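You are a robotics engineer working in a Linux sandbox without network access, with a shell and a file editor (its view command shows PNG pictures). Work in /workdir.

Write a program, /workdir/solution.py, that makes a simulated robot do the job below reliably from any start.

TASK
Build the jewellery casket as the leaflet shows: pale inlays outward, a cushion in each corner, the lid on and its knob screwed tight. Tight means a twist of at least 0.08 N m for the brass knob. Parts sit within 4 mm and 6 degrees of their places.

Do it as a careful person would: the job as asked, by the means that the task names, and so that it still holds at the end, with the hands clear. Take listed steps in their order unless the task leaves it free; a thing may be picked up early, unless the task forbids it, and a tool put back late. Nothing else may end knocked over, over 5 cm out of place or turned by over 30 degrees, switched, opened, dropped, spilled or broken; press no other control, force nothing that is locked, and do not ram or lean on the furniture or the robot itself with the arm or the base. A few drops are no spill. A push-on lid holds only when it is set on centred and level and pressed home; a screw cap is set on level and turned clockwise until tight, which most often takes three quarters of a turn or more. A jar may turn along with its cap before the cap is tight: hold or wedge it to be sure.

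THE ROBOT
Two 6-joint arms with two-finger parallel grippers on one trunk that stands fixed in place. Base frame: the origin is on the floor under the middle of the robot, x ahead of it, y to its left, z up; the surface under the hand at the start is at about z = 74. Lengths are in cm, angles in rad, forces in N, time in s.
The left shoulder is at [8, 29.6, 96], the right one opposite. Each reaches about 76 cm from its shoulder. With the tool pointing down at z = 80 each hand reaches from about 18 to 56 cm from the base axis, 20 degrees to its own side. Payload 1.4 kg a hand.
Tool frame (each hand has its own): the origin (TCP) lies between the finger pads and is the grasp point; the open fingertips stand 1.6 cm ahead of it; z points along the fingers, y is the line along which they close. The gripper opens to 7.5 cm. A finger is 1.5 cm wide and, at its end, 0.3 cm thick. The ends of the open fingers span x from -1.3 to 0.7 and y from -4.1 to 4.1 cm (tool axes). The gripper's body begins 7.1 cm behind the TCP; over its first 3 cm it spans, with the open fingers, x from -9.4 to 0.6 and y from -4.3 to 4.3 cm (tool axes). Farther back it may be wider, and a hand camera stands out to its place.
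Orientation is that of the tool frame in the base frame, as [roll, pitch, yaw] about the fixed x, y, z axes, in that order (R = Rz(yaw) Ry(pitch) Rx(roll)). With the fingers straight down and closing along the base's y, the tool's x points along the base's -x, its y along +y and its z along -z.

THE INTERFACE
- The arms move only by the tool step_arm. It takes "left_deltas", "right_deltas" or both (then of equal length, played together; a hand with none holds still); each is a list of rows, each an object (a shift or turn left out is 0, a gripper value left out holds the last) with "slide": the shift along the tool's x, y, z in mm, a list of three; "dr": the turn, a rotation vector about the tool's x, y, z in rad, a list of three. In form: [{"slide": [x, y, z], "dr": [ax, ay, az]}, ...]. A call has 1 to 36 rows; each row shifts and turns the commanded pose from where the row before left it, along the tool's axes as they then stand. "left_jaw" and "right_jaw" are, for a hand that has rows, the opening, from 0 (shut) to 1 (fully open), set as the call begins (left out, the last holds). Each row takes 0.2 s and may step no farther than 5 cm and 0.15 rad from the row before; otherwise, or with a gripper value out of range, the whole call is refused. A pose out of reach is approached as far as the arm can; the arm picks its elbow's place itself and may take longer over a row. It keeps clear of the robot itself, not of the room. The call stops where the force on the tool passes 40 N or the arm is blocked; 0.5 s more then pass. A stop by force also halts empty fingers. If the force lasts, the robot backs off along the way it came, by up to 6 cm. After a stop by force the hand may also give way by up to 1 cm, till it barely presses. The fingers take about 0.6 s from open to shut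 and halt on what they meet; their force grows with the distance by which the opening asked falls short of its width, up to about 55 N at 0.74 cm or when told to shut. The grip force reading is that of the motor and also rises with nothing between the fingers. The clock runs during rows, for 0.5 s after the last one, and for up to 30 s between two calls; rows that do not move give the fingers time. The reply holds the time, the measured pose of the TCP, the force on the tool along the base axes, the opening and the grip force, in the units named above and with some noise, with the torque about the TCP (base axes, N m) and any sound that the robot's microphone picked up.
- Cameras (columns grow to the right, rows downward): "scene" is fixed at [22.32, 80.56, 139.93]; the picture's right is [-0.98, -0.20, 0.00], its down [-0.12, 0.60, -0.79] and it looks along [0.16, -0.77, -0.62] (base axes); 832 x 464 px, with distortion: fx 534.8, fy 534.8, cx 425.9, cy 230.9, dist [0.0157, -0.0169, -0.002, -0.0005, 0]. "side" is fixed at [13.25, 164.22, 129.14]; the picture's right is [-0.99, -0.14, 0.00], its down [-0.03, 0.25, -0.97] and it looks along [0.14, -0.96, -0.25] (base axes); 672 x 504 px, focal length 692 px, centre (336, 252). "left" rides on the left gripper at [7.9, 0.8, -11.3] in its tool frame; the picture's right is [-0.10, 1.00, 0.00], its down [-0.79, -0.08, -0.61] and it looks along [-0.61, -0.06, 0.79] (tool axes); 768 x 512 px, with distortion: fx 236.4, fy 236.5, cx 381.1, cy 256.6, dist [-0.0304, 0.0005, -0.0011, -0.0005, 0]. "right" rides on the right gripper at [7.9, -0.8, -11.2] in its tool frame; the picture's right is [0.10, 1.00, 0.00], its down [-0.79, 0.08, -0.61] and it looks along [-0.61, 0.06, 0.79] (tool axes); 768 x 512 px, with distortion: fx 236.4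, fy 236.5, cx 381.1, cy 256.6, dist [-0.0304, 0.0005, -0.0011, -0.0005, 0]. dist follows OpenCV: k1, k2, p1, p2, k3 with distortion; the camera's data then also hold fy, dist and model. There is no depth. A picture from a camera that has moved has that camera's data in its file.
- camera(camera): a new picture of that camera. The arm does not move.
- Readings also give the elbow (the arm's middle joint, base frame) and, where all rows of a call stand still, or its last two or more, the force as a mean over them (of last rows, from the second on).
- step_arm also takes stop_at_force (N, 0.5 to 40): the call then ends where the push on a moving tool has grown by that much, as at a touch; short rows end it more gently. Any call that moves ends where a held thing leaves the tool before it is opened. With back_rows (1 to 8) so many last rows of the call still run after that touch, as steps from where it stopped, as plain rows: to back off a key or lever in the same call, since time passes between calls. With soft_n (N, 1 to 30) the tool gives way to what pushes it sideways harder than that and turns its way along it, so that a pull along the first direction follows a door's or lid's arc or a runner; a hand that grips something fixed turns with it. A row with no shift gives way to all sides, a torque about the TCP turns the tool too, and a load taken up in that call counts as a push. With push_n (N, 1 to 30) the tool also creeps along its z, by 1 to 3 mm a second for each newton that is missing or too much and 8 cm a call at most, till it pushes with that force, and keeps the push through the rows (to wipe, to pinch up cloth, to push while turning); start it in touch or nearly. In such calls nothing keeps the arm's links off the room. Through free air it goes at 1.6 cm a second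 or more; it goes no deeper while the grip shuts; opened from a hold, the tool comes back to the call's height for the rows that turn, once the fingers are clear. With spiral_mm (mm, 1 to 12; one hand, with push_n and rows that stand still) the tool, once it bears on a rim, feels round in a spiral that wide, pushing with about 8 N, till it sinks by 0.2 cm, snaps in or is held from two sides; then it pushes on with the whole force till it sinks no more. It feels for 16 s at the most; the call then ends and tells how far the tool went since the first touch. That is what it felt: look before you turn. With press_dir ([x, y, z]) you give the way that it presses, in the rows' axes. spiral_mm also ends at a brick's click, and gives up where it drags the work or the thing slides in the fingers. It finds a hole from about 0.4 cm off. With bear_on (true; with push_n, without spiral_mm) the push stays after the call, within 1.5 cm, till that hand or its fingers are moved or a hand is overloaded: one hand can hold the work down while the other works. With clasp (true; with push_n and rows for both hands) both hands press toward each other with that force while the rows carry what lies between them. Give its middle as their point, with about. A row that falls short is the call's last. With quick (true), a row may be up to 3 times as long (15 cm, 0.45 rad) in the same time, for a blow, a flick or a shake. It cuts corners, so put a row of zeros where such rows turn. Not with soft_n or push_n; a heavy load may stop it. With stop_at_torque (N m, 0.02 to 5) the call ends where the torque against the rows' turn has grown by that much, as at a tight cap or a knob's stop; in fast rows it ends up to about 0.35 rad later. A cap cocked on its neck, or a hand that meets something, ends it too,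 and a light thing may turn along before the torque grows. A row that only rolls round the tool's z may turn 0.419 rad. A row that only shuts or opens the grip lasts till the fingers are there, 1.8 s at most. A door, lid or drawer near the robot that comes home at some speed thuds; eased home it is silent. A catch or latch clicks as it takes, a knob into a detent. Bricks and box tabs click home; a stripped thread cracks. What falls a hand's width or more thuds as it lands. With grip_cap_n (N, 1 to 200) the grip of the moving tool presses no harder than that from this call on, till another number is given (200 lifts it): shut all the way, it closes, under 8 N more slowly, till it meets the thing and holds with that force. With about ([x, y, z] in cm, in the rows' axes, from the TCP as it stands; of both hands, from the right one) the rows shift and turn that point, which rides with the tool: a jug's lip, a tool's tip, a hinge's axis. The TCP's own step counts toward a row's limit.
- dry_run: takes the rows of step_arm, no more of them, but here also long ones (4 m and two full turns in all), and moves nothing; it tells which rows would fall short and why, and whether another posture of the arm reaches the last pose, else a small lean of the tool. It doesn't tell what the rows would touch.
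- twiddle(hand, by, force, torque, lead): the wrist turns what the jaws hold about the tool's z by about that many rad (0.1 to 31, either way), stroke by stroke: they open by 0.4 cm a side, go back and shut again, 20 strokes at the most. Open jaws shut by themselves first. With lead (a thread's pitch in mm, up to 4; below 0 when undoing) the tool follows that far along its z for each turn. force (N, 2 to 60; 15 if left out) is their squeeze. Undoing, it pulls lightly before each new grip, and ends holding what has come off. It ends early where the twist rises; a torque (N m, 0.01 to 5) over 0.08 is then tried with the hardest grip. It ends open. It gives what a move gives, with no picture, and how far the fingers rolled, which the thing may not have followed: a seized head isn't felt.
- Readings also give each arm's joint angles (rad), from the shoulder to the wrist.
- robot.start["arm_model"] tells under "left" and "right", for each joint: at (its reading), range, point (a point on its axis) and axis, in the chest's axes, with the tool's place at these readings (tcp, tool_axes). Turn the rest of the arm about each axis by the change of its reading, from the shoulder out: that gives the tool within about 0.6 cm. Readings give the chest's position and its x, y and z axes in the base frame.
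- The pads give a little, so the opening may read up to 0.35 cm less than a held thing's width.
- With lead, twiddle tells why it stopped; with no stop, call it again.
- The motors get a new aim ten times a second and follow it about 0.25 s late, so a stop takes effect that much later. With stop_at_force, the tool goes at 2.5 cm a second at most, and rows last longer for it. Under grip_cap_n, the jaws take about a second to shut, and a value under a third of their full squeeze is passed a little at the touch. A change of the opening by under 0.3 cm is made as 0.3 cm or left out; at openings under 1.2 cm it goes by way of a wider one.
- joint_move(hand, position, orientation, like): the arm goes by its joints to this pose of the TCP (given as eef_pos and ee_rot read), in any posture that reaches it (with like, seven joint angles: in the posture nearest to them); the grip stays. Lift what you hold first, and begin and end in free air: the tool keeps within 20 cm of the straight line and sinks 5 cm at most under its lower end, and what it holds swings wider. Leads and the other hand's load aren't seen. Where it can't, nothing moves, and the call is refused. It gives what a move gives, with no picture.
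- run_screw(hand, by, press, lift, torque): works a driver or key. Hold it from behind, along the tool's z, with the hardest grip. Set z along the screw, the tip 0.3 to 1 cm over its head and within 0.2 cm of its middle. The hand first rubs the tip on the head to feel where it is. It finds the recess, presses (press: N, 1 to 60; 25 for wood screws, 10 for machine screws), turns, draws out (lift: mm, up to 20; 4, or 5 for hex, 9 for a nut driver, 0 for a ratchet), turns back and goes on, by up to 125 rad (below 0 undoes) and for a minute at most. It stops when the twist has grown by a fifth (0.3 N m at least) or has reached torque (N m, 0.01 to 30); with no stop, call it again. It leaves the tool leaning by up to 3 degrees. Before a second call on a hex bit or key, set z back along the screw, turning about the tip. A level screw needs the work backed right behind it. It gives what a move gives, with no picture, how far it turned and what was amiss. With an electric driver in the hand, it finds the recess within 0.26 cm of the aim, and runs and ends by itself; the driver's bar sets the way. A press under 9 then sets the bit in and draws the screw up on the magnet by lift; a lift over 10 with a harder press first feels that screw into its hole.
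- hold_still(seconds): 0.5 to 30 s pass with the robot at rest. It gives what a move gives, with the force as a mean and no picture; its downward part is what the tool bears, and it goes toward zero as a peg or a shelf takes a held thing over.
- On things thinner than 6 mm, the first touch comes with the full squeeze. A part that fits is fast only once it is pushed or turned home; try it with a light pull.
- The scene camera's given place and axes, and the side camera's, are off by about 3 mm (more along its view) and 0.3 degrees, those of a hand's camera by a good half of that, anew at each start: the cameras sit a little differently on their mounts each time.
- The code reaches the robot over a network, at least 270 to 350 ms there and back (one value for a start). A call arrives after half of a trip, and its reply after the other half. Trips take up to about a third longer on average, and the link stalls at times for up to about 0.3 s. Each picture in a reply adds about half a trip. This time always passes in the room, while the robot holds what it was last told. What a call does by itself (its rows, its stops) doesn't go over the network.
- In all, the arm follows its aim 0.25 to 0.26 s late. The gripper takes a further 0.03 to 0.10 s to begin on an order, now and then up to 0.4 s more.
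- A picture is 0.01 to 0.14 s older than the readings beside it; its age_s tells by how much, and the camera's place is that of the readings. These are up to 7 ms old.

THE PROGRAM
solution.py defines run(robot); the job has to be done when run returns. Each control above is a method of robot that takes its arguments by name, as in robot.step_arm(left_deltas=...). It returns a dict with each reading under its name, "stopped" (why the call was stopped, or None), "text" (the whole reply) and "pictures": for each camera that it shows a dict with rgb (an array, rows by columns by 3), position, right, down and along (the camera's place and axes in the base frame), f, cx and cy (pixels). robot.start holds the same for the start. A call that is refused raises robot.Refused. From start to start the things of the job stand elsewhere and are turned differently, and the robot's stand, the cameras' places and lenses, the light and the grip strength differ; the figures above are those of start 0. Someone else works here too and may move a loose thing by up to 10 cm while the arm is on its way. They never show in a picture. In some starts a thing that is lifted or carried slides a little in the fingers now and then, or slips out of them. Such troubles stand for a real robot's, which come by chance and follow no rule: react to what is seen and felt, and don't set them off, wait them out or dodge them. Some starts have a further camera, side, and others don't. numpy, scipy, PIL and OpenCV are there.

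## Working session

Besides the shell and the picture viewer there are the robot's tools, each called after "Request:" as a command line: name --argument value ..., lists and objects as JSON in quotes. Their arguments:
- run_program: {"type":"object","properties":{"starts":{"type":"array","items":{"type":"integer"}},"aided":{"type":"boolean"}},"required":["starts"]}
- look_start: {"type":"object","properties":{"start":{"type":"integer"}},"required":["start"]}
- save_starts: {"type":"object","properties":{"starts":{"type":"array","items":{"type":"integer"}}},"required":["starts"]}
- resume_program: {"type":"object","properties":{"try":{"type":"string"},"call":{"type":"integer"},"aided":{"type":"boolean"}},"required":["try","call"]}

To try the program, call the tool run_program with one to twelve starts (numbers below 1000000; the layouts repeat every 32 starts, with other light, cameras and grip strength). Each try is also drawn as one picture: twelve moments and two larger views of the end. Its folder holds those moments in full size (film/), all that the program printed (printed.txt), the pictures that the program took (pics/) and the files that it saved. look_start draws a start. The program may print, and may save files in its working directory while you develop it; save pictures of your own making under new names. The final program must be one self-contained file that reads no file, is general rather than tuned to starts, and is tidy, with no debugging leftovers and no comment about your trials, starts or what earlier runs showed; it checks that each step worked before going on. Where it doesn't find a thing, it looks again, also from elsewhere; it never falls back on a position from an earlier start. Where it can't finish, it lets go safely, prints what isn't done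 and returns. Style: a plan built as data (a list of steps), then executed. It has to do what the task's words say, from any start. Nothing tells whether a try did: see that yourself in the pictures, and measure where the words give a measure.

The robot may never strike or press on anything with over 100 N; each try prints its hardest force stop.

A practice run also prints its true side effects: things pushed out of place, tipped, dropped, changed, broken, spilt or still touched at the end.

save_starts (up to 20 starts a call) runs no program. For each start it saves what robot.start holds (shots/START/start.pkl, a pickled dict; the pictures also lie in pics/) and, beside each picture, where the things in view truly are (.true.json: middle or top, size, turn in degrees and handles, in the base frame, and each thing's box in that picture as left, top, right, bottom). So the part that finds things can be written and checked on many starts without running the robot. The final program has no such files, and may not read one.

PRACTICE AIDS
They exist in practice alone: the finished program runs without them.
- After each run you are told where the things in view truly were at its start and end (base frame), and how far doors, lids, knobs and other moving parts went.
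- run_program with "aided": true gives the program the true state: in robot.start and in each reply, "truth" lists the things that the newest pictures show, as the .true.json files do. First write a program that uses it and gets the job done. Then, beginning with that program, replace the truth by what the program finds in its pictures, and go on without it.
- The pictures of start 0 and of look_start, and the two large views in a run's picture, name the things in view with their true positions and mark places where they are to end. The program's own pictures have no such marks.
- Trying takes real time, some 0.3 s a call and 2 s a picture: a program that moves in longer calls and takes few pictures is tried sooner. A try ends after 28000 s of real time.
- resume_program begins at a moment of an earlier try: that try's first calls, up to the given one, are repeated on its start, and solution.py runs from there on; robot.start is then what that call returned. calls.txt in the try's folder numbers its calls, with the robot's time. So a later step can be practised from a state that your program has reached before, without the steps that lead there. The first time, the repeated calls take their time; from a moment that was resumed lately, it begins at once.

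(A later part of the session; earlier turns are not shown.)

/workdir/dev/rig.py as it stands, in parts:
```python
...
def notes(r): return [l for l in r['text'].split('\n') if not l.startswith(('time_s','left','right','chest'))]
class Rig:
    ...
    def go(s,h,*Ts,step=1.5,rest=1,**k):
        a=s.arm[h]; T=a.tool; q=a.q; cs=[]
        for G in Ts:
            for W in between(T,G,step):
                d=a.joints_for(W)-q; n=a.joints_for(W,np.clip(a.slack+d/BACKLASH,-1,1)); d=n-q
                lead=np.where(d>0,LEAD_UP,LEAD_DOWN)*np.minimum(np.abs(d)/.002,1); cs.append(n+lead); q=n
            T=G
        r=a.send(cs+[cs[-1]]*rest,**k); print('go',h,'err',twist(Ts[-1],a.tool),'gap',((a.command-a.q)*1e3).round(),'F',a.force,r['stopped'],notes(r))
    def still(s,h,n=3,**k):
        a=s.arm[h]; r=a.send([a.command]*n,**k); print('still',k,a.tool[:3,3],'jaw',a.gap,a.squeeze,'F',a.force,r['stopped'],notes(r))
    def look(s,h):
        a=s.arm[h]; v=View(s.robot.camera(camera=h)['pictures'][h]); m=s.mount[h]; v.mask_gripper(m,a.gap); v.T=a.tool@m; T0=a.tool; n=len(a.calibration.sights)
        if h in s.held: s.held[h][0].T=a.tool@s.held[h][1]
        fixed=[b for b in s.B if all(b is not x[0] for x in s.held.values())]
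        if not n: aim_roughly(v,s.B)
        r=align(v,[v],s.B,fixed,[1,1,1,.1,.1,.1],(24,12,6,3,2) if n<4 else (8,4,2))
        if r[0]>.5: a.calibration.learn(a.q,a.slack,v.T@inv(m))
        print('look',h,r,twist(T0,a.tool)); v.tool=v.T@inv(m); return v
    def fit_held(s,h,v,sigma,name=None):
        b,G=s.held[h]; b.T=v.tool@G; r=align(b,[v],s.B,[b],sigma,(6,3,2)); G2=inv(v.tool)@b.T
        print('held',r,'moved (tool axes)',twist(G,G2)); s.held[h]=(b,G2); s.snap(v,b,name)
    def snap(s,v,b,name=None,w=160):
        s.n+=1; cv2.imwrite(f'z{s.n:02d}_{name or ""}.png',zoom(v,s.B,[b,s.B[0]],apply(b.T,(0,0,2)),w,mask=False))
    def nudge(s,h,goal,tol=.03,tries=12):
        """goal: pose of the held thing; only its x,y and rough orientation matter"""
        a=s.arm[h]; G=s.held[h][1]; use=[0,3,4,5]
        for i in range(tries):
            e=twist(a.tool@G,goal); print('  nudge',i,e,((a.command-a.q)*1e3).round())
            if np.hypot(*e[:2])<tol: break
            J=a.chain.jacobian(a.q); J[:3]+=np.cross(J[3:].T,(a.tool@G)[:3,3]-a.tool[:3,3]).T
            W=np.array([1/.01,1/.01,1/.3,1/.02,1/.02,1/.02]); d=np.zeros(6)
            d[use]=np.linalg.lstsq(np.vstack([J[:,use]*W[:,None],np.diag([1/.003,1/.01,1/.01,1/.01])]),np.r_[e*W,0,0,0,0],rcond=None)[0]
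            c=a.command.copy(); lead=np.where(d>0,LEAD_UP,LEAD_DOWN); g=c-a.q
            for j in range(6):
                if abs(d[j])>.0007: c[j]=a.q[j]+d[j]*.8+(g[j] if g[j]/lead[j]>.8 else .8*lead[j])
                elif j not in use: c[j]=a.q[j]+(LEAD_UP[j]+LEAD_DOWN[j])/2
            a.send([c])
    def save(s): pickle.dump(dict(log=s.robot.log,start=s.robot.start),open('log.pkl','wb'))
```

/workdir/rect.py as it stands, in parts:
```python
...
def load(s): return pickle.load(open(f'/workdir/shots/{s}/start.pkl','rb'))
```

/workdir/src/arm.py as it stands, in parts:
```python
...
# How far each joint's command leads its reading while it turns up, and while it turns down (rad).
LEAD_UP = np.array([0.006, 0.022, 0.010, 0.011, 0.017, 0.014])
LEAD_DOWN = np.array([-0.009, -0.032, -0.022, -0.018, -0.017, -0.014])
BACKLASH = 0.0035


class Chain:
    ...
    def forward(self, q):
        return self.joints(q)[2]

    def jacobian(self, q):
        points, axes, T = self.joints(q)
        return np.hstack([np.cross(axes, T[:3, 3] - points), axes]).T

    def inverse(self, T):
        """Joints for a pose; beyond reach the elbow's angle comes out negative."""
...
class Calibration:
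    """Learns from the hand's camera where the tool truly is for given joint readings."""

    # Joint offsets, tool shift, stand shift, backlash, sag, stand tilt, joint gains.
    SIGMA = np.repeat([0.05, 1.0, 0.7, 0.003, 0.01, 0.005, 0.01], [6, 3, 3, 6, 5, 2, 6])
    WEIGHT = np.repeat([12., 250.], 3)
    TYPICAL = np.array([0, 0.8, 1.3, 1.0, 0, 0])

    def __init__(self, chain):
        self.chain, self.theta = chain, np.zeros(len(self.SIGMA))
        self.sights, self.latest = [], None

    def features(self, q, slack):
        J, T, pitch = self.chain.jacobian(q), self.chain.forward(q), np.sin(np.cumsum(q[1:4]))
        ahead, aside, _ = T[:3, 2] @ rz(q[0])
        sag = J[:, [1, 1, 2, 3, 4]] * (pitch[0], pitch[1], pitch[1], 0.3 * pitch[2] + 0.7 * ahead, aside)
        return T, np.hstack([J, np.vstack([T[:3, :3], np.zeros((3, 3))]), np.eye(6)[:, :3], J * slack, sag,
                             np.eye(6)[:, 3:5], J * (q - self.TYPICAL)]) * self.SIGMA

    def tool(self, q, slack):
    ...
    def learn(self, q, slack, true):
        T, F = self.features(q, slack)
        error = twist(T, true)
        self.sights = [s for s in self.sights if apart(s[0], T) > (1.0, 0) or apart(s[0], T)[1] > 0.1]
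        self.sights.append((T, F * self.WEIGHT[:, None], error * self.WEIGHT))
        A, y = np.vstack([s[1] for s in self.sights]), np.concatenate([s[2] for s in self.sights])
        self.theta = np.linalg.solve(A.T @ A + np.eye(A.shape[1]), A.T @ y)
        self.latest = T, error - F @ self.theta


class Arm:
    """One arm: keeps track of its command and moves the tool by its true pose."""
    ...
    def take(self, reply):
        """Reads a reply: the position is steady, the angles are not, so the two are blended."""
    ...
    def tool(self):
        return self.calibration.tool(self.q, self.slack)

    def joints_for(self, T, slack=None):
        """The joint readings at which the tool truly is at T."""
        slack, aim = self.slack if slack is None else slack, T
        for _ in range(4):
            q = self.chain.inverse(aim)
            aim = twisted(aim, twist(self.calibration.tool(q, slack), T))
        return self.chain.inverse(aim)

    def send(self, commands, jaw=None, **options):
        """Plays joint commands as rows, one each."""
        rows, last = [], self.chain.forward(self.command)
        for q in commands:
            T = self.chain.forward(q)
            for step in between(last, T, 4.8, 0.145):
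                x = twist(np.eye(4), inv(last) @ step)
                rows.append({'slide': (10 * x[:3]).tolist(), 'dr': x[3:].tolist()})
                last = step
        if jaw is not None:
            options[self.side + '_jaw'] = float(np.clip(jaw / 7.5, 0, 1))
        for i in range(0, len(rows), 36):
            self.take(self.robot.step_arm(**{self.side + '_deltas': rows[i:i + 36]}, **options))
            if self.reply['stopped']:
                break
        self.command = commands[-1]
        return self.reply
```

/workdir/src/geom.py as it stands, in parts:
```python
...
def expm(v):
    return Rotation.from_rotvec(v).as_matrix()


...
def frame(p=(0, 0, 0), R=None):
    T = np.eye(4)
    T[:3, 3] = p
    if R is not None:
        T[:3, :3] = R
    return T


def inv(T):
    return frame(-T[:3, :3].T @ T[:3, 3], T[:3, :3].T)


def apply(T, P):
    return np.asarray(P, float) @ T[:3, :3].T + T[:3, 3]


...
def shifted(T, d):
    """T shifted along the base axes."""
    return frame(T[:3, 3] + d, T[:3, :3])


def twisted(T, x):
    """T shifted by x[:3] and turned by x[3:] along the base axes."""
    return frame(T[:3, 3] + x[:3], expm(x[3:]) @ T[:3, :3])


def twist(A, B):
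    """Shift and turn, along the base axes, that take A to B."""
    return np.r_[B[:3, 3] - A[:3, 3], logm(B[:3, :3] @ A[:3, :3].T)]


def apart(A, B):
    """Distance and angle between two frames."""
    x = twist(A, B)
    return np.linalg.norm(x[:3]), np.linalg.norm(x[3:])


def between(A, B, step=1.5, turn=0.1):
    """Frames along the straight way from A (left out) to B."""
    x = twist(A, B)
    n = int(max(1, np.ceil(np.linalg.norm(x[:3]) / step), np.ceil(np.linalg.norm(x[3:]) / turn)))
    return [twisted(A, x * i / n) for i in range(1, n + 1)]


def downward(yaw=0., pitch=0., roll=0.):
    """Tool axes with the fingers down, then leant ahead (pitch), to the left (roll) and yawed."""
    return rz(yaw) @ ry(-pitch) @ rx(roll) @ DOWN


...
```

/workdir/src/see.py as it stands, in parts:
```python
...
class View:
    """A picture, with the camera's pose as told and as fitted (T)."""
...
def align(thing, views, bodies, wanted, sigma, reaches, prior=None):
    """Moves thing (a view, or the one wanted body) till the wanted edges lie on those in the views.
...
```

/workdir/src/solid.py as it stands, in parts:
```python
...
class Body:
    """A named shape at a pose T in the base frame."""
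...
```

View /workdir/v/a.png

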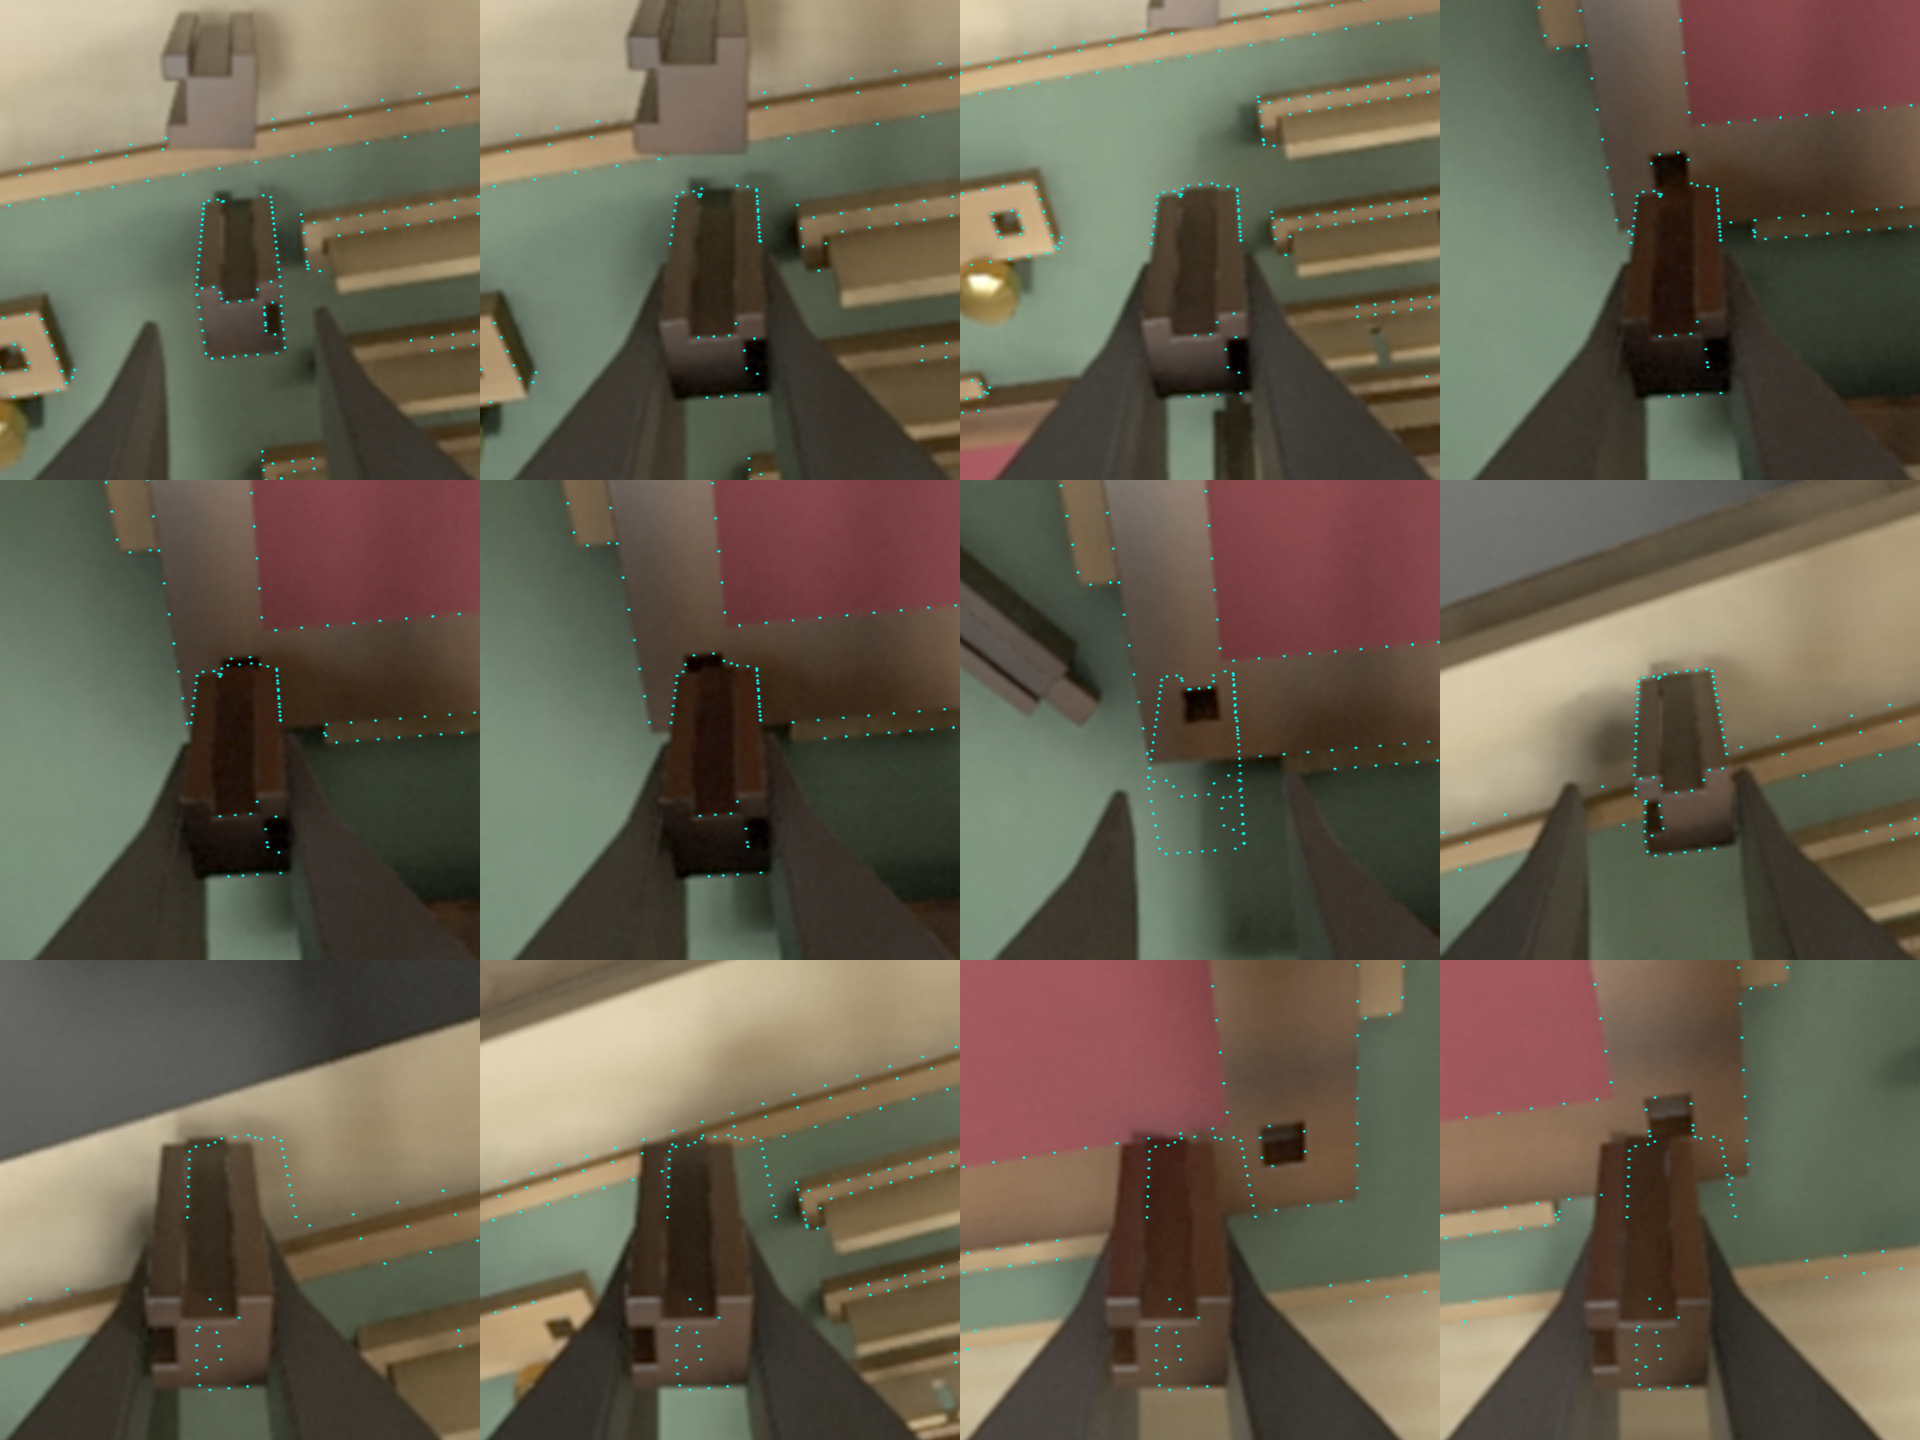

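```bash
cd /workdir; cat > t2.py <<'EOF'
import sys; sys.path.insert(0,'dev')
from dbg import *
np.set_printoptions(precision=1,suppress=True,linewidth=220,formatter={'float':'{:6.1f}'.format})
L=pickle.load(open('runs/006_start0/log.pkl','rb'))
class R: start=L['start']
a=Arm(R,'left'); C=a.chain.forward(a.q); t=0
for n,k,r in L['log'][:46]:
    if n=='step_arm' and 'left_deltas' in k:
        q0=a.q; a.take(r); cs=[]
        for row in k['left_deltas']: C=C@frame(np.array(row['slide'])/10,expm(row['dr'])); cs.append(a.chain.inverse(C))
        print(len(cs),f"{r['time_s']-t:.1f}",'q',a.q[1:3]*57.3,'gap',(cs[-1]-a.q)*1e3,'move',(a.q-q0)*1e3,'F',a.force,[x for x in k if 'delt' not in x]); t=r['time_s']
        if len(cs)==5 and 'left_jaw' not in k: print((np.array(cs)-q0)*1e3)
EOF
python t2.py; grep -n spiral runs/006_start0/calls.txt -B1 | cut -c1-150
```

```text
7 5.2 q [  28.5   73.0] gap [  -3.8   19.6  -24.6  -15.3   13.8  -13.5] move [-189.9  357.5    6.9 -441.1   21.7 -191.8] F [  -7.5    3.3   -1.2] []
12 4.2 q [  32.4   76.7] gap [   4.9   11.6   14.1  -13.0  -12.3  -24.7] move [  39.4   69.2   63.3  -39.6  -68.3 -953.9] F [   2.7   -1.5    2.6] []
17 5.0 q [  16.3   93.9] gap [   6.3  -22.1   12.0  -15.6  -16.6   19.6] move [ 108.0 -281.8  301.1 -185.2  -53.6 1590.7] F [   6.7   -3.1    0.8] []
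8 3.3 q [   6.9  101.4] gap [   4.3  -20.7   12.7   11.4   15.7  -17.2] move [  93.9 -163.9  130.3  199.9   58.4 -502.8] F [   6.2   -2.0    0.9] []
3 2.4 q [   1.3  112.8] gap [   6.3  -18.0   12.7  -16.9   14.9   15.3] move [  32.8  -97.4  199.2 -102.3    8.0  100.9] F [   4.6   -1.6    1.4] ['left_jaw']
4 1.7 q [   7.4  118.3] gap [   2.2   12.9    9.5  -11.0   -8.5    1.0] move [  -1.2  106.5   95.7 -183.1   -3.0    2.5] F [   1.0   -0.6    4.0] []
5 2.7 q [  13.9  122.2] gap [   5.6   13.5   11.7  -13.6  -10.0    3.7] move [  -1.9  113.4   69.0 -181.3    1.7    0.0] F [   0.2   -0.3    2.9] []
[[   4.1   45.6   29.8  -61.7   -9.5    3.1]
 [   2.1   71.0   48.2 -105.8   -6.0    3.4]
 [   4.5   98.1   65.2 -150.2   -8.7    3.5]
 [   3.8  126.9   80.7 -194.9   -8.3    3.7]
 [   3.8  126.9   80.7 -194.9   -8.3    3.7]]
2 1.3 q [  12.3  122.5] gap [   5.9  -13.3    5.5   15.3  -13.9   10.5] move [   5.1  -28.3    4.4    0.7   -8.4    1.0] F [   3.7   -2.8   -2.0] []
4 2.5 q [  12.3  122.5] gap [   5.6  -13.4    5.7   13.4  -13.9   10.4] move [   0.2    0.1   -0.1    1.9   -0.0    0.1] F [   3.8   -2.1   -0.3] ['left_jaw']
7 3.1 q [   0.9  113.0] gap [   3.2  -11.5  -22.3   16.5    5.2    3.4] move [  -2.7 -199.2 -164.9  360.3    2.9   -1.9] F [  -0.4   -0.9   -4.8] []
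17 5.1 q [  48.2   45.2] gap [  -3.9   27.7  -27.1   21.4  -10.1   17.0] move [-634.0  826.0 -1183.4  364.6  -11.8  872.4] F [  -9.9    9.4   -2.4] []
5 1.9 q [  51.0   52.9] gap [   3.4   20.6   15.9  -14.9  -16.0    5.5] move [   5.1   47.9  134.1 -177.3   -5.9    2.8] F [   1.5   -1.8    2.7] []
[[   8.1   29.3   53.7  -65.2  -16.5    5.6]
 [   4.9   39.7   90.4 -109.4  -18.4    6.7]
 [   9.6   52.8  122.3 -151.7  -20.3    7.4]
 [   8.5   68.5  149.9 -192.1  -21.9    8.3]
 [   8.5   68.5  149.9 -192.1  -21.9    8.3]]
2 1.9 q [  51.0   54.2] gap [  10.0   24.0   10.7  -10.2  -14.6   10.7] move [   0.5    0.5   23.0  -24.0   -0.4    1.2] F [  -0.4   -0.8    2.8] []
1 1.1 q [  51.0   54.2] gap [   9.7   -4.3   -5.8   11.9   11.8   -9.6] move [   1.0   -0.7   -0.2    5.0    4.5   -2.1] F [  -2.0    0.5   -0.6] []
1 1.0 q [  50.9   54.1] gap [   8.9   -4.7   -4.7   14.3   14.0  -10.2] move [   0.8   -0.3   -1.3    2.5    0.4    0.5] F [   0.7   -2.4   -0.6] []
1 1.1 q [  50.9   54.2] gap [   8.3   -4.7   -6.4   12.0   13.4   -9.4] move [   0.6   -0.3    0.4    6.5    0.6   -0.7] F [  -2.1    2.4   -1.5] []
1 1.0 q [  50.9   54.2] gap [   8.4   -5.0   -6.3  -11.7  -11.3   -9.4] move [  -0.1    0.0    0.3   -3.8   -3.2   -0.0] F [   0.2   -1.5   -0.1] []
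1 1.1 q [  50.9   54.1] gap [   8.2   -5.2   -5.1    6.9  -10.3   -9.6] move [   0.3    0.2   -0.9    3.1   -1.0    0.2] F [   0.6   -1.8   -0.9] []
1 1.0 q [  50.9   54.1] gap [   8.2   -5.0   -6.0    6.9  -10.3   -9.6] move [   0.0    0.0    0.0    0.0    0.0    0.0] F [   1.1   -2.0   -0.1] []
1 1.1 q [  50.9   54.1] gap [   7.8   -5.0   -6.0    7.0  -10.1   -9.8] move [   0.4   -0.0   -0.0   -0.0   -0.2    0.2] F [   0.8   -1.9   -0.7] []
1 1.7 q [  50.9   54.1] gap [   7.1   -5.1   -5.7  -14.6  -12.5   -9.2] move [   0.6    0.1   -0.3   -1.5   -2.4   -0.6] F [  -5.0    3.3   -1.9] []
1 1.1 q [  50.9   54.1] gap [   7.2   -4.6   -6.1  -14.6  -14.5   -8.1] move [  -0.0   -0.4    0.1   -0.7    0.2   -1.0] F [  -4.5    3.7   -0.2] []
4 1.6 q [  51.1   54.7] gap [   1.5   26.2   12.0  -10.4   -2.6   -2.1] move [  -1.5    3.4    9.5  -26.7    2.7    2.1] F [  -0.4    0.0    2.8] []
8 2.5 q [  51.2   54.9] gap [   3.1   24.1    8.2   -2.6   -3.3   -2.2] move [  -1.6    2.1    3.8   -7.7    0.7    0.1] F [   4.0   -4.4   11.1] ['push_n']
3 2.1 q [  51.2   54.9] gap [   3.6   24.2    8.0   -2.2   -5.2   -1.9] move [  -0.5   -0.1    0.2   -0.5    1.9   -0.3] F [   4.0   -2.9   10.8] []
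4 1.9 q [  53.4   55.9] gap [   2.6  -13.8   -9.8   37.2   -6.0   -0.6] move [   1.1   38.0   17.8  -39.3    0.9   -1.3] F [   1.8   -1.4    2.0] ['left_jaw']
5 1.9 q [  50.5   53.3] gap [   2.1  -41.4  -73.1   79.2    1.1   -1.3] move [  -2.2  -51.0  -45.4   87.0   -0.7    0.9] F [  -0.5    1.3   -2.7] []
[[   0.2  -50.4  -42.2   48.3   -1.0    0.6]
 [  -0.1  -66.4  -64.2   86.2    0.1    0.2]
 [   0.0  -80.4  -89.6  125.5    0.1   -0.1]
 [  -0.1  -92.4 -118.5  166.3    0.5   -0.4]
 [  -0.1  -92.4 -118.5  166.3    0.5   -0.4]]
3 2.1 q [  48.6   51.1] gap [   0.4  -33.3  -83.3   84.9    0.8   -0.5] move [  -0.5  -32.6  -38.6   59.6    0.3    0.1] F [   0.0    0.0   -5.1] []
15 3.9 q [  -4.0  125.7] gap [  40.8  -70.8  -22.3  104.6   14.5  -22.2] move [ 557.0 -918.4 1301.6 -380.7   11.4 -799.3] F [   3.4   -1.5    0.1] ['left_jaw']
3 1.5 q [   5.2  130.0] gap [  42.6  -72.8   -2.1   78.1    9.7  -11.3] move [  -1.9  159.8   75.1 -200.8   12.1  -10.9] F [  -0.7    0.3    2.8] []
4 2.3 q [  13.7  133.3] gap [  43.4  -83.8    9.8   83.6  -16.1  -16.8] move [   0.5  149.5   58.2 -213.8   -6.4   -2.6] F [   0.8   -0.4    3.4] []
3 1.5 q [  11.7  133.3] gap [  44.0 -103.7  -20.6  113.8   -5.1  -10.7] move [  -0.6  -35.8   -1.0    0.2   -2.1   -3.9] F [   0.2   -1.3   -4.2] []
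```

```bash
cd /workdir; cat > t2.py <<'EOF'
import sys; sys.path.insert(0,'dev')
from dbg import *
np.set_printoptions(precision=2,suppress=True,linewidth=220,formatter={'float':'{:6.2f}'.format})
D=[]
for run in ('004','005'):
  L=pickle.load(open(f'runs/{run}_start0/log.pkl','rb'))
  class R: start=L['start']
  A={h:Arm(R,h) for h in('left','right')}
  for e in L['log']:
    if e['kind']=='go':
        a=A[e['h']]; q0=a.q; a.take(e['r']); c=a.chain.inverse(frame(e['p'],e['R'])); J=a.chain.jacobian(a.q); J[:3]/=100
        if np.abs(c-a.q).max()<.05: D.append((c-a.q,-J.T@np.r_[a.force,e['r'][e['h']+'_torque']],a.q-q0,a.q,J[2]))
g,t,d,q,Jz=map(np.array,zip(*D))
for j in range(6):
    k=np.polyfit(g[:,j],t[:,j],1); print(j,k,np.std(t[:,j]-np.polyval(k,g[:,j])),np.corrcoef(g[:,j],t[:,j])[0,1])
for j in range(6):
  for s in (1,-1):
    m=s*d[:,j]>.03; print(j,s,m.sum(),'gap',(g[m,j].mean()*1e3).round(1),(g[m,j].std()*1e3).round(1),end=' ')
    if j in(1,2,3): k=np.polyfit(-Jz[m,j],g[m,j]*1e3,1); print(k,np.std(g[m,j]*1e3-np.polyval(k,-Jz[m,j])).round(1),end='')
    print()
EOF
python t2.py
```

```text
0 [ 45.52   0.02] 0.25398249313750487 0.712332728011692
1 [  0.72  -0.05] 0.8478768948668022 0.01635917559349643
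2 [ 99.96  -0.02] 1.099616467653426 0.7494566514380923
3 [-35.89  -0.20] 1.180496988851271 -0.33162626007254836
4 [ 13.23  -0.03] 0.14510108896522453 0.7588864990533344
5 [  5.57  -0.01] 0.10338679737820186 0.556886930991154
0 1 8 gap 4.3 2.2 
0 -1 12 gap -7.6 2.0 
1 1 11 gap 22.3 4.7 [ 68.02  -3.84] 2.3
1 -1 10 gap -9.8 18.6 [-158.61  37.16] 10.8
2 1 11 gap -3.9 23.4 [-89.73  16.58] 23.3
2 -1 12 gap -20.2 8.1 [  8.10 -22.06] 8.1
3 1 7 gap 13.8 3.3 [-43.83  12.80] 3.2
3 -1 13 gap -6.5 10.3 [-11.60  -6.60] 10.3
4 1 5 gap 20.4 3.9 
4 -1 5 gap -15.8 4.8 
5 1 10 gap 16.7 6.1 
5 -1 11 gap -18.7 7.7 
```

```bash
cd /workdir; python - <<'EOF'
s=open('src/arm.py').read()
s=s.replace('''LEAD_UP = np.array([0.006, 0.022, 0.010, 0.011, 0.017, 0.014])
LEAD_DOWN = np.array([-0.009, -0.032, -0.022, -0.018, -0.017, -0.014])
BACKLASH = 0.0035
''','''LEAD_UP = np.array([0.006, 0.023, 0.012, 0.014, 0.016, 0.014])
LEAD_DOWN = np.array([-0.007, -0.030, -0.022, -0.015, -0.015, -0.014])
BACKLASH = np.array([0.0033, 0.001, 0.001, 0.001, 0.003, 0.0015])
''')
s=s.replace('''        return T, np.hstack([J, np.vstack''','''        T = twisted(T, -J @ (slack * BACKLASH * (1, 0, 0, 0, 1, 1)))
        return T, np.hstack([J, np.vstack''')
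s=s.replace("[0.05, 1.0, 0.7, 0.003, 0.01","[0.05, 1.0, 0.7, 0.001, 0.01")
s=s.replace('''        self.sights = [s for s in self.sights if apart(s[0], T) > (1.0, 0) or apart(s[0], T)[1] > 0.1]
''','''        self.sights = [s for s in self.sights if (np.array(apart(s[0], T)) > (1.0, 0.1)).any()]
''')
s=s.replace('''    def send(self''','''    def lead(self, q, way):
        """How far the command must be ahead for each joint to turn that way; way 0 is at ease."""
        load = np.ones(6)
        load[1] = np.hypot(*(apply(self.chain.forward(q), self.chain.wrist) - self.chain.base)[:2]) / 45
        return load * ((LEAD_UP + LEAD_DOWN) + (LEAD_UP - LEAD_DOWN) * np.clip(way, -1, 1)) / 2

    def send(self''')
open('src/arm.py','w').write(s)
EOF
cat > t3.py <<'EOF'
import sys; sys.path.insert(0,'dev')
from dbg import *
import arm as M
# check the backlash sign on the logged views
g,Ts=pickle.load(open('v/ba.pkl','rb')); Ts=dict(Ts); S=frame((45,10,0))
L=pickle.load(open('runs/004_start0/log.pkl','rb'))
class R: start=L['start']
A={h:Arm(R,h) for h in('left','right')}; i=-1; data={h:[] for h in A}
for e in L['log']:
    if e['kind']=='go': A[e['h']].take(e['r'])
    elif e['tag']=='view':
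        i+=1
        if i not in Ts: continue
        a=A[e['c']]; m=inv(a.chain.forward(a.q))@View(e['pic']).told; data[e['c']].append((a.q,a.slack,S@Ts[i]@inv(m)))
for h,a in A.items():
    r=[]
    for k,d in enumerate(data[h]):
        c=Calibration(a.chain)
        for j,x in enumerate(data[h]):
            if j!=k: c.learn(*x)
        c.latest=None; r.append(twist(c.tool(d[0],d[1]),d[2]))
    print(h,np.std(r,0)*[10,10,10,57,57,57]); print((c.theta*c.SIGMA)[:6]*1e3,(c.theta*c.SIGMA)[6:12],'back',(c.theta*c.SIGMA)[12:18]*1e3,(c.theta*c.SIGMA)[18:]*1e3)
EOF
python t3.py
```

```text
left [0.375 0.668 0.453 0.09  0.126 0.105]
[ -6.933  -7.99   -7.862 -14.1    24.411  91.44 ] [-0.173 -0.006 -0.161 -0.471 -0.446 -0.147] back [ 0.218 -0.704 -0.024 -0.433  0.428  0.089] [ 6.82   0.811  6.213  2.434  1.225 -0.518 -5.746 -1.132 -2.707 -0.221 -3.504  1.34   0.172]
right [0.564 0.656 0.66  0.096 0.201 0.08 ]
[ 24.107  -0.466  -3.045 -26.272 -55.453   7.503] [ 0.017 -0.029 -0.425 -0.703  0.087 -0.199] back [ 0.41  -0.157  0.151  0.113  0.22  -0.079] [-0.556 -0.994  0.057  0.251  2.673 -2.281 -3.459 -2.436  1.972 -3.411 -6.517  2.538 -0.287]
```

```bash
cd /workdir; python - <<'EOF'
s=open('dev/rig.py').read()
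i=s.index('    def go('); j=s.index('    def still(')
s=s[:i]+'''    def go(s,h,*Ts,step=1.5,rest=0,quiet=False,**k):
        a=s.arm[h]; T=a.tool; q=a.q; cs=[]; slack=a.slack; Ws=[]
        for G in Ts: Ws+=between(T,G,step); T=G
        P=([a.tool]+Ws)[-2]
        if apart(P,T)[0]>.5 or apart(P,T)[1]>.03: Ws[-1:]=[twisted(P,twist(P,T)*f) for f in (.7,.92,1)]
        way=np.zeros(6)
        for W in Ws:
            d=a.joints_for(W,slack)-q; n=a.joints_for(W,np.clip(slack+d/BACKLASH,-1,1)); slack=np.clip(slack+(n-q)/BACKLASH,-1,1)
            assert n[2]>.25 and (n>a.chain.limits[:,0]+.03).all() and (n<a.chain.limits[:,1]-.03).all(),n
            way=np.clip(way+(n-q)/.002,-1,1); cs.append(n+a.lead(n,way)); q=n
        r=a.send(cs+[cs[-1]]*rest,**k)
        if not quiet: print('go',h,'err',twist(Ts[-1],a.tool),'gap',((a.command-a.q)*1e3).round(),'F',a.force,r['stopped'],notes(r))
        assert not r['stopped']
'''+s[j:]
i=s.index('    def nudge('); j=s.index('    def save(')
s=s[:i]+'''    def jac(s,h,G):
        a=s.arm[h]; J=a.chain.jacobian(a.q); J[:3]+=np.cross(J[3:].T,(a.tool@G)[:3,3]-a.tool[:3,3]).T; return J
    def nudge(s,h,goal,G,tol=.03,tries=10,dz=None):
        """dz: height of the plane below goal at which the shoulder's arc is to meet the goal's x,y"""
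        a=s.arm[h]; use=[0,3,4,5]; es=[]
        for i in range(tries):
            e=twist(a.tool@G,goal); J=s.jac(h,G)
            if dz is not None: e[:2]-=J[:2,1]/J[2,1]*(e[2]-dz)
            es.append(round(np.hypot(*e[:2])*10,2)); assert es[-1]<12
            if np.hypot(*e[:2])<tol: break
            W=np.array([1/.01,1/.01,1/.3,1/.02,1/.02,1/.02]); d=np.zeros(6)
            d[use]=np.linalg.lstsq(np.vstack([J[:,use]*W[:,None],np.diag([1/.002,1/.01,1/.01,1/.01])]),np.r_[e*W,0,0,0,0],rcond=None)[0]
            c=a.command.copy(); lead=a.lead(a.q,np.sign(d)); g=c-a.q; play=(np.sign(d)-a.slack)*BACKLASH*(1,0,0,0,1,1)
            for j in range(6):
                if abs(d[j])>.0007: c[j]=a.q[j]+d[j]*.9+play[j]*.5+(g[j] if g[j]/lead[j]>.85 else .85*lead[j])
                elif j not in use: c[j]=a.q[j]+a.lead(a.q,0)[j]
            a.send([c])
        print('  nudged',es,e)
'''+s[j:]
open('dev/rig.py','w').write(s)
EOF
cat > solution.py <<'EOF'
import sys; sys.path.insert(0,'/workdir/dev')
from rig import *
KP=np.array([80,80,80,10,10,10.])
def run(robot):
    g=Rig(robot,(45,10))
    try: job(g)
    finally: g.save()
def job(g):
    h='left'; a=g.arm[h]
    posts=[Body('post',POST,frame((x,y,z),rz(w*DEG))) for x,y,z,w in [(26.6,26.7,75.1,-94),(22.3,26.8,74,-10),(40.5,25.8,75.1,7)]]; g.B+=posts
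    g.go('right',frame((28,-35,98),downward()),step=3)
    for p,yaw,pitch in (((40,15,90),0,5),((40,12,86),.9,0),((38,22,88),-.6,10),((30,25,90),0,0)):
        g.go(h,frame(p,downward(yaw,pitch*DEG)),step=3); g.look(h)
    b,gy,corner=posts[0],-4,2
    T=frame(apply(b.T,(0,0,POST_TALL-1.5)),downward(gy*DEG))
    g.go(h,shifted(T,8*Z),step=3,jaw=3.2); g.go(h,shifted(T,4*Z)); v=g.look(h); T0=b.T
    print('post',align(b,[v],g.B,[b],[.3,.3,.01,.002,.002,.1],(6,3,2)),twist(T0,b.T))
    T=b.T@inv(T0)@T
    g.go(h,T,step=1); g.nudge(h,T,np.eye(4),.08); v=g.look(h)
    g.still(h,4,jaw=0); v=g.look(h); g.held[h]=(b,inv(a.tool)@b.T); g.fit_held(h,v,[.1,.1,.02,.02,.02,.05],'gripped')
    g.go(h,shifted(T,8*Z)); v=g.look(h); g.fit_held(h,v,[.1,.1,.02,.02,.02,.05],'lifted')
    sx,sy=CORNERS[corner]; seat=g.S@frame((sx*HOLE_X,sy*HOLE_Y,FLOOR_Z-TENON_TALL),rz(corner*np.pi/2))
    rim=shifted(seat,TENON_TALL*Z); G=g.held[h][1]
    g.go(h,shifted(rim,6*Z)@inv(G),step=3)
    show=lambda t: print('   ',t,twist(rim,a.tool@G)*[10,10,10,57,57,57],'gap',((a.command-a.q)*1e3).round(),'F',a.force,notes(a.reply))
    def land(extra):
        J=g.jac(h,G); dz=-twist(a.tool@G,rim)[2]; c=a.command.copy(); c0=a.q[1]+a.lead(a.q,1)[1]; c1=c0+(dz+extra)/-J[2,1]
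        keep=a.lead(a.q,0); c=np.where(np.arange(6)==1,c,a.q+keep+.6*(c-a.q-keep)); cs=[]
        for x in np.linspace(c0,c1,5): c=c.copy(); c[1]=x; cs.append(c)
        a.send(cs)
    def drag(f):
        J=g.jac(h,G); tau=J[:2].T@np.array(f)/100; c0=a.command; c1=c0.copy()
        for j in (3,4): c1[j]=a.q[j]+a.lead(a.q,np.sign(tau))[j]+tau[j]/KP[j]
        a.send([c0+(c1-c0)*x for x in np.linspace(.3,1,6)])
    def wiggle(amp):
        c0=a.command.copy(); c0[3:]=(a.q+a.lead(a.q,0))[3:]; cs=[]
        for i in range(24):
            r=.015+amp*min(1,(i+1)/16); w=i*2*np.pi/8; cs.append(c0+[0,0,0,r*np.cos(w),r*np.sin(w),0])
        a.send(cs+[c0])
    trials=[('plain',(0,0),0)]*4+[('drag',(.15,.15),4),('drag',(.25,.08),4),('drag',(.08,.25),4),('drag',(.15,.15),2),('drag',(.12,.12),0),('wiggle',(.12,0),0),('wiggle',(-.1,.1),0),('wiggle',(0,-.15),0),('spiral',(0,0),0)][:-1]
    for mode,off,tilt in trials+[('drag',(.15,.15),4)]:
        print('=====',mode,off,tilt)
        aim=twisted(rim,np.r_[off,0,tilt*DEG,-tilt*DEG,0])
        hover=shifted(aim,.45*Z)
        g.go(h,shifted(hover,.8*Z)@inv(G),quiet=True); g.go(h,hover@inv(G),quiet=True); v=g.look(h)
        g.nudge(h,hover,G,.03 if mode=='plain' else .06,dz=.45); show('hover')
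        land(.6); show('landed'); v=g.look(h); show('seen')
        if mode=='drag': drag((-1.5,-1.5)); show('dragged'); v=g.look(h); show('seen'); g.snap(v,b,mode,80)
        if mode=='wiggle': wiggle(.025); show('wiggled'); v=g.look(h); show('seen'); g.snap(v,b,mode,80)
        if len(trials)==0: break
        trials=trials[1:]
        g.go(h,shifted(a.tool,1.5*Z),step=.4,quiet=True)
    g.go(h,rim@frame((0,0,-.3))@inv(G),step=.1); show('straight')
    g.go(h,seat@frame((0,0,-.4))@inv(G),step=.2); show('down'); v=g.look(h); show('seen')
    if twist(rim,a.tool@G)[2]>-.5: return
    c0=a.command
    for F in (5,10,15,20):
        J=g.jac(h,G); c=c0+(-F*J[2]/100)/KP*(1,1,1,.3,0,0); c1=a.command; a.send([c1+(c-c1)*x for x in (.3,.6,1)]); show(f'press {F}')
    v=g.look(h); show('seen'); c1=a.command; a.send([c1+(c0-c1)*x for x in (.3,.6,1)]); show('eased'); v=g.look(h); show('seen')
    g.go(h,shifted(a.tool,.5*Z),step=.1); show('pulled'); v=g.look(h); show('seen')
    g.go(h,seat@frame((0,0,-.3))@inv(G),step=.2); show('down')
    a.send([a.q+a.lead(a.q,0)]); g.still(h,4,jaw=3.2); g.held.pop(h); b.T=seat
    g.go(h,shifted(a.tool,5*Z)); v=g.look(h); print('post',align(b,[v],g.B,[b],[.05,.05,.2,.05,.05,.1],(6,3,2)),twist(seat,b.T)); g.snap(v,b,'left')
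EOF
```

```text
(no output)
```

Request:
run_program --starts '[0]'

```text
start 0: the program ran to its end; ended at 236 s after 173 calls; force stops 0; side effects: jc post is still touched; picture: runs/007_start0/film.png
truly, at the start (base frame, cm): corner post middle [40.5, 25.8, 78.2], turned 7.0 degrees; corner post middle [26.6, 26.7, 78.2], turned -94.0 degrees; corner post middle [22.3, 26.8, 77.1], turned -10.0 degrees; corner post middle [23.7, -16.6, 77.1], turned -48.0 degrees; long side panel middle [53.4, 34.5, 77.6], turned -90.0 degrees; long side panel middle [49.1, 34.5, 77.6], turned -90.0 degrees; short end panel middle [44.8, 34.5, 77.6], turned -90.0 degrees; short end panel middle [40.5, 34.5, 77.6], turned -90.0 degrees; long divider middle [36.2, 34.5, 76.8], turned -90.0 degrees; cross divider middle [31.9, 34.5, 76.8], turned -90.0 degrees; cross divider middle [27.6, 34.5, 76.8], turned -90.0 degrees; red velvet cushion middle [37.4, -18.9, 76.5], turned 177.0 degrees; red velvet cushion middle [28.7, -28.7, 76.0], turned 53.0 degrees; red velvet cushion middle [25.0, -7.8, 76.5], turned 69.0 degrees; red velvet cushion middle [23.4, 8.8, 76.2], turned 131.0 degrees; casket lid middle [48.7, -15.0, 77.5], turned -90.0 degrees
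truly, at the end (base frame, cm): corner post middle [40.5, 25.8, 78.2], turned 7.0 degrees; corner post middle [39.5, 2.0, 79.8], turned 179.0 degrees; corner post middle [22.3, 26.8, 77.1], turned -10.0 degrees; corner post middle [23.7, -16.6, 77.1], turned -48.0 degrees; long side panel middle [53.4, 34.5, 77.6], turned -90.0 degrees; long side panel middle [49.1, 34.5, 77.6], turned -90.0 degrees; short end panel middle [44.8, 34.5, 77.6], turned -90.0 degrees; short end panel middle [40.5, 34.5, 77.6], turned -90.0 degrees; long divider middle [36.2, 34.5, 76.8], turned -90.0 degrees; cross divider middle [31.9, 34.5, 76.8], turned -90.0 degrees; cross divider middle [27.6, 34.5, 76.8], turned -90.0 degrees; red velvet cushion middle [37.4, -18.9, 76.5], turned 177.0 degrees; red velvet cushion middle [28.7, -28.7, 76.0], turned 53.0 degrees; red velvet cushion middle [25.0, -7.8, 76.5], turned 69.0 degrees; red velvet cushion middle [23.4, 8.8, 76.1], turned 132.0 degrees; casket lid middle [48.7, -15.0, 77.5], turned -90.0 degrees
oat64(1.38), np.float64(0.59)] [ 0.027  0.052 -0.115  0.01   0.005 -0.001]
    hover [ 1.643 -3.798  5.654 -0.589 -0.277  0.046] gap [ -3.  -3.  -5. -16.  19.  13.] F [-0.6 -0.4 -0.4] []
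    landed [ 0.58  -2.762 -0.31  -0.186  0.149  0.032] gap [-2. 38. -4. -6. 10.  7.] F [-3.   2.4  3.1] []
look left (np.float64(0.8323170731707317), np.int64(273)) [-0.017 -0.005  0.04  -0.001 -0.001 -0.001]
    seen [ 0.444 -2.842  0.09  -0.221  0.102 -0.047] gap [-2. 38. -4. -6. 10.  7.] F [-3.   2.4  3.1] []
    wiggled [ 0.063 -2.501  0.192 -0.14   0.191 -0.043] gap [-2. 37. -3. -4.  1.  1.] F [-5.8  5.5  3.1] []
look left (np.float64(0.8328267477203647), np.int64(274)) [ 0.034 -0.028 -0.01  -0.    -0.002 -0.001]
    seen [ 0.491 -2.796  0.092 -0.164  0.085 -0.076] gap [-2. 37. -3. -4.  1.  1.] F [-5.8  5.5  3.1] []
===== drag (0.15, 0.15) 4
look left (np.float64(0.8194842406876791), np.int64(286)) [-0.006  0.068 -0.107  0.003  0.003  0.002]
  nudged [np.float64(2.03), np.float64(1.94), np.float64(1.23), np.float64(0.45)] [-0.011  0.044 -0.032  0.01   0.003  0.001]
    hover [ 3.196 -0.528  4.822  3.43  -4.165 -0.045] gap [ -3.  -3.  -6.  13. -10.   9.] F [-0.2  1.7 -1.1] []
    landed [ 0.868  1.83  -0.905  4.101 -3.5   -0.081] gap [-2. 36. -5.  5. -7.  6.] F [-5.8  6.6  2. ] []
look left (np.float64(0.8553846153846154), np.int64(278)) [ 0.051 -0.129  0.096 -0.006 -0.003 -0.001]
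    seen [ 1.539  0.233  0.047  3.738 -3.694 -0.142] gap [-2. 36. -5.  5. -7.  6.] F [-5.8  6.6  2. ] []
    dragged [ 1.588 -1.178 -0.297  3.414 -3.642 -0.139] gap [ -3.  36.  -4. -11. -55.   5.] F [-1.8  2.2  4.9] []
look left (np.float64(0.8496932515337423), np.int64(277)) [-0.014  0.111  0.032  0.005 -0.001 -0.   ]
    seen [ 1.477  0.184  0.035  3.719 -3.672 -0.152] gap [ -3.  36.  -4. -11. -55.   5.] F [-1.8  2.2  4.9] []
go left err [ 0.14  -0.005  0.401  0.001 -0.012 -0.001] gap [  7. -22.  12. -14. -23.  14.] F [ 6.4 -6.2  0.2] None []
    straight [ 1.953 -0.011  1.     0.047 -0.659 -0.068] gap [  7. -22.  12. -14. -23.  14.] F [ 6.4 -6.2  0.2] []
go left err [ 0.096  0.014  1.59   0.001 -0.009 -0.001] gap [  4.  50.  30. -53. -22.  -1.] F [ 1.2 -2.5  9.6] None []
    down [ 1.407  0.209 -0.608  0.083 -0.534 -0.083] gap [  4.  50.  30. -53. -22.  -1.] F [ 1.2 -2.5  9.6] []
look left (np.float64(0.8414634146341463), np.int64(276)) [ 0.019 -0.002  0.06  -0.002  0.001 -0.001]
    seen [ 1.543  0.083 -0.009 -0.041 -0.47  -0.16 ] gap [  4.  50.  30. -53. -22.  -1.] F [ 1.2 -2.5  9.6] []
```

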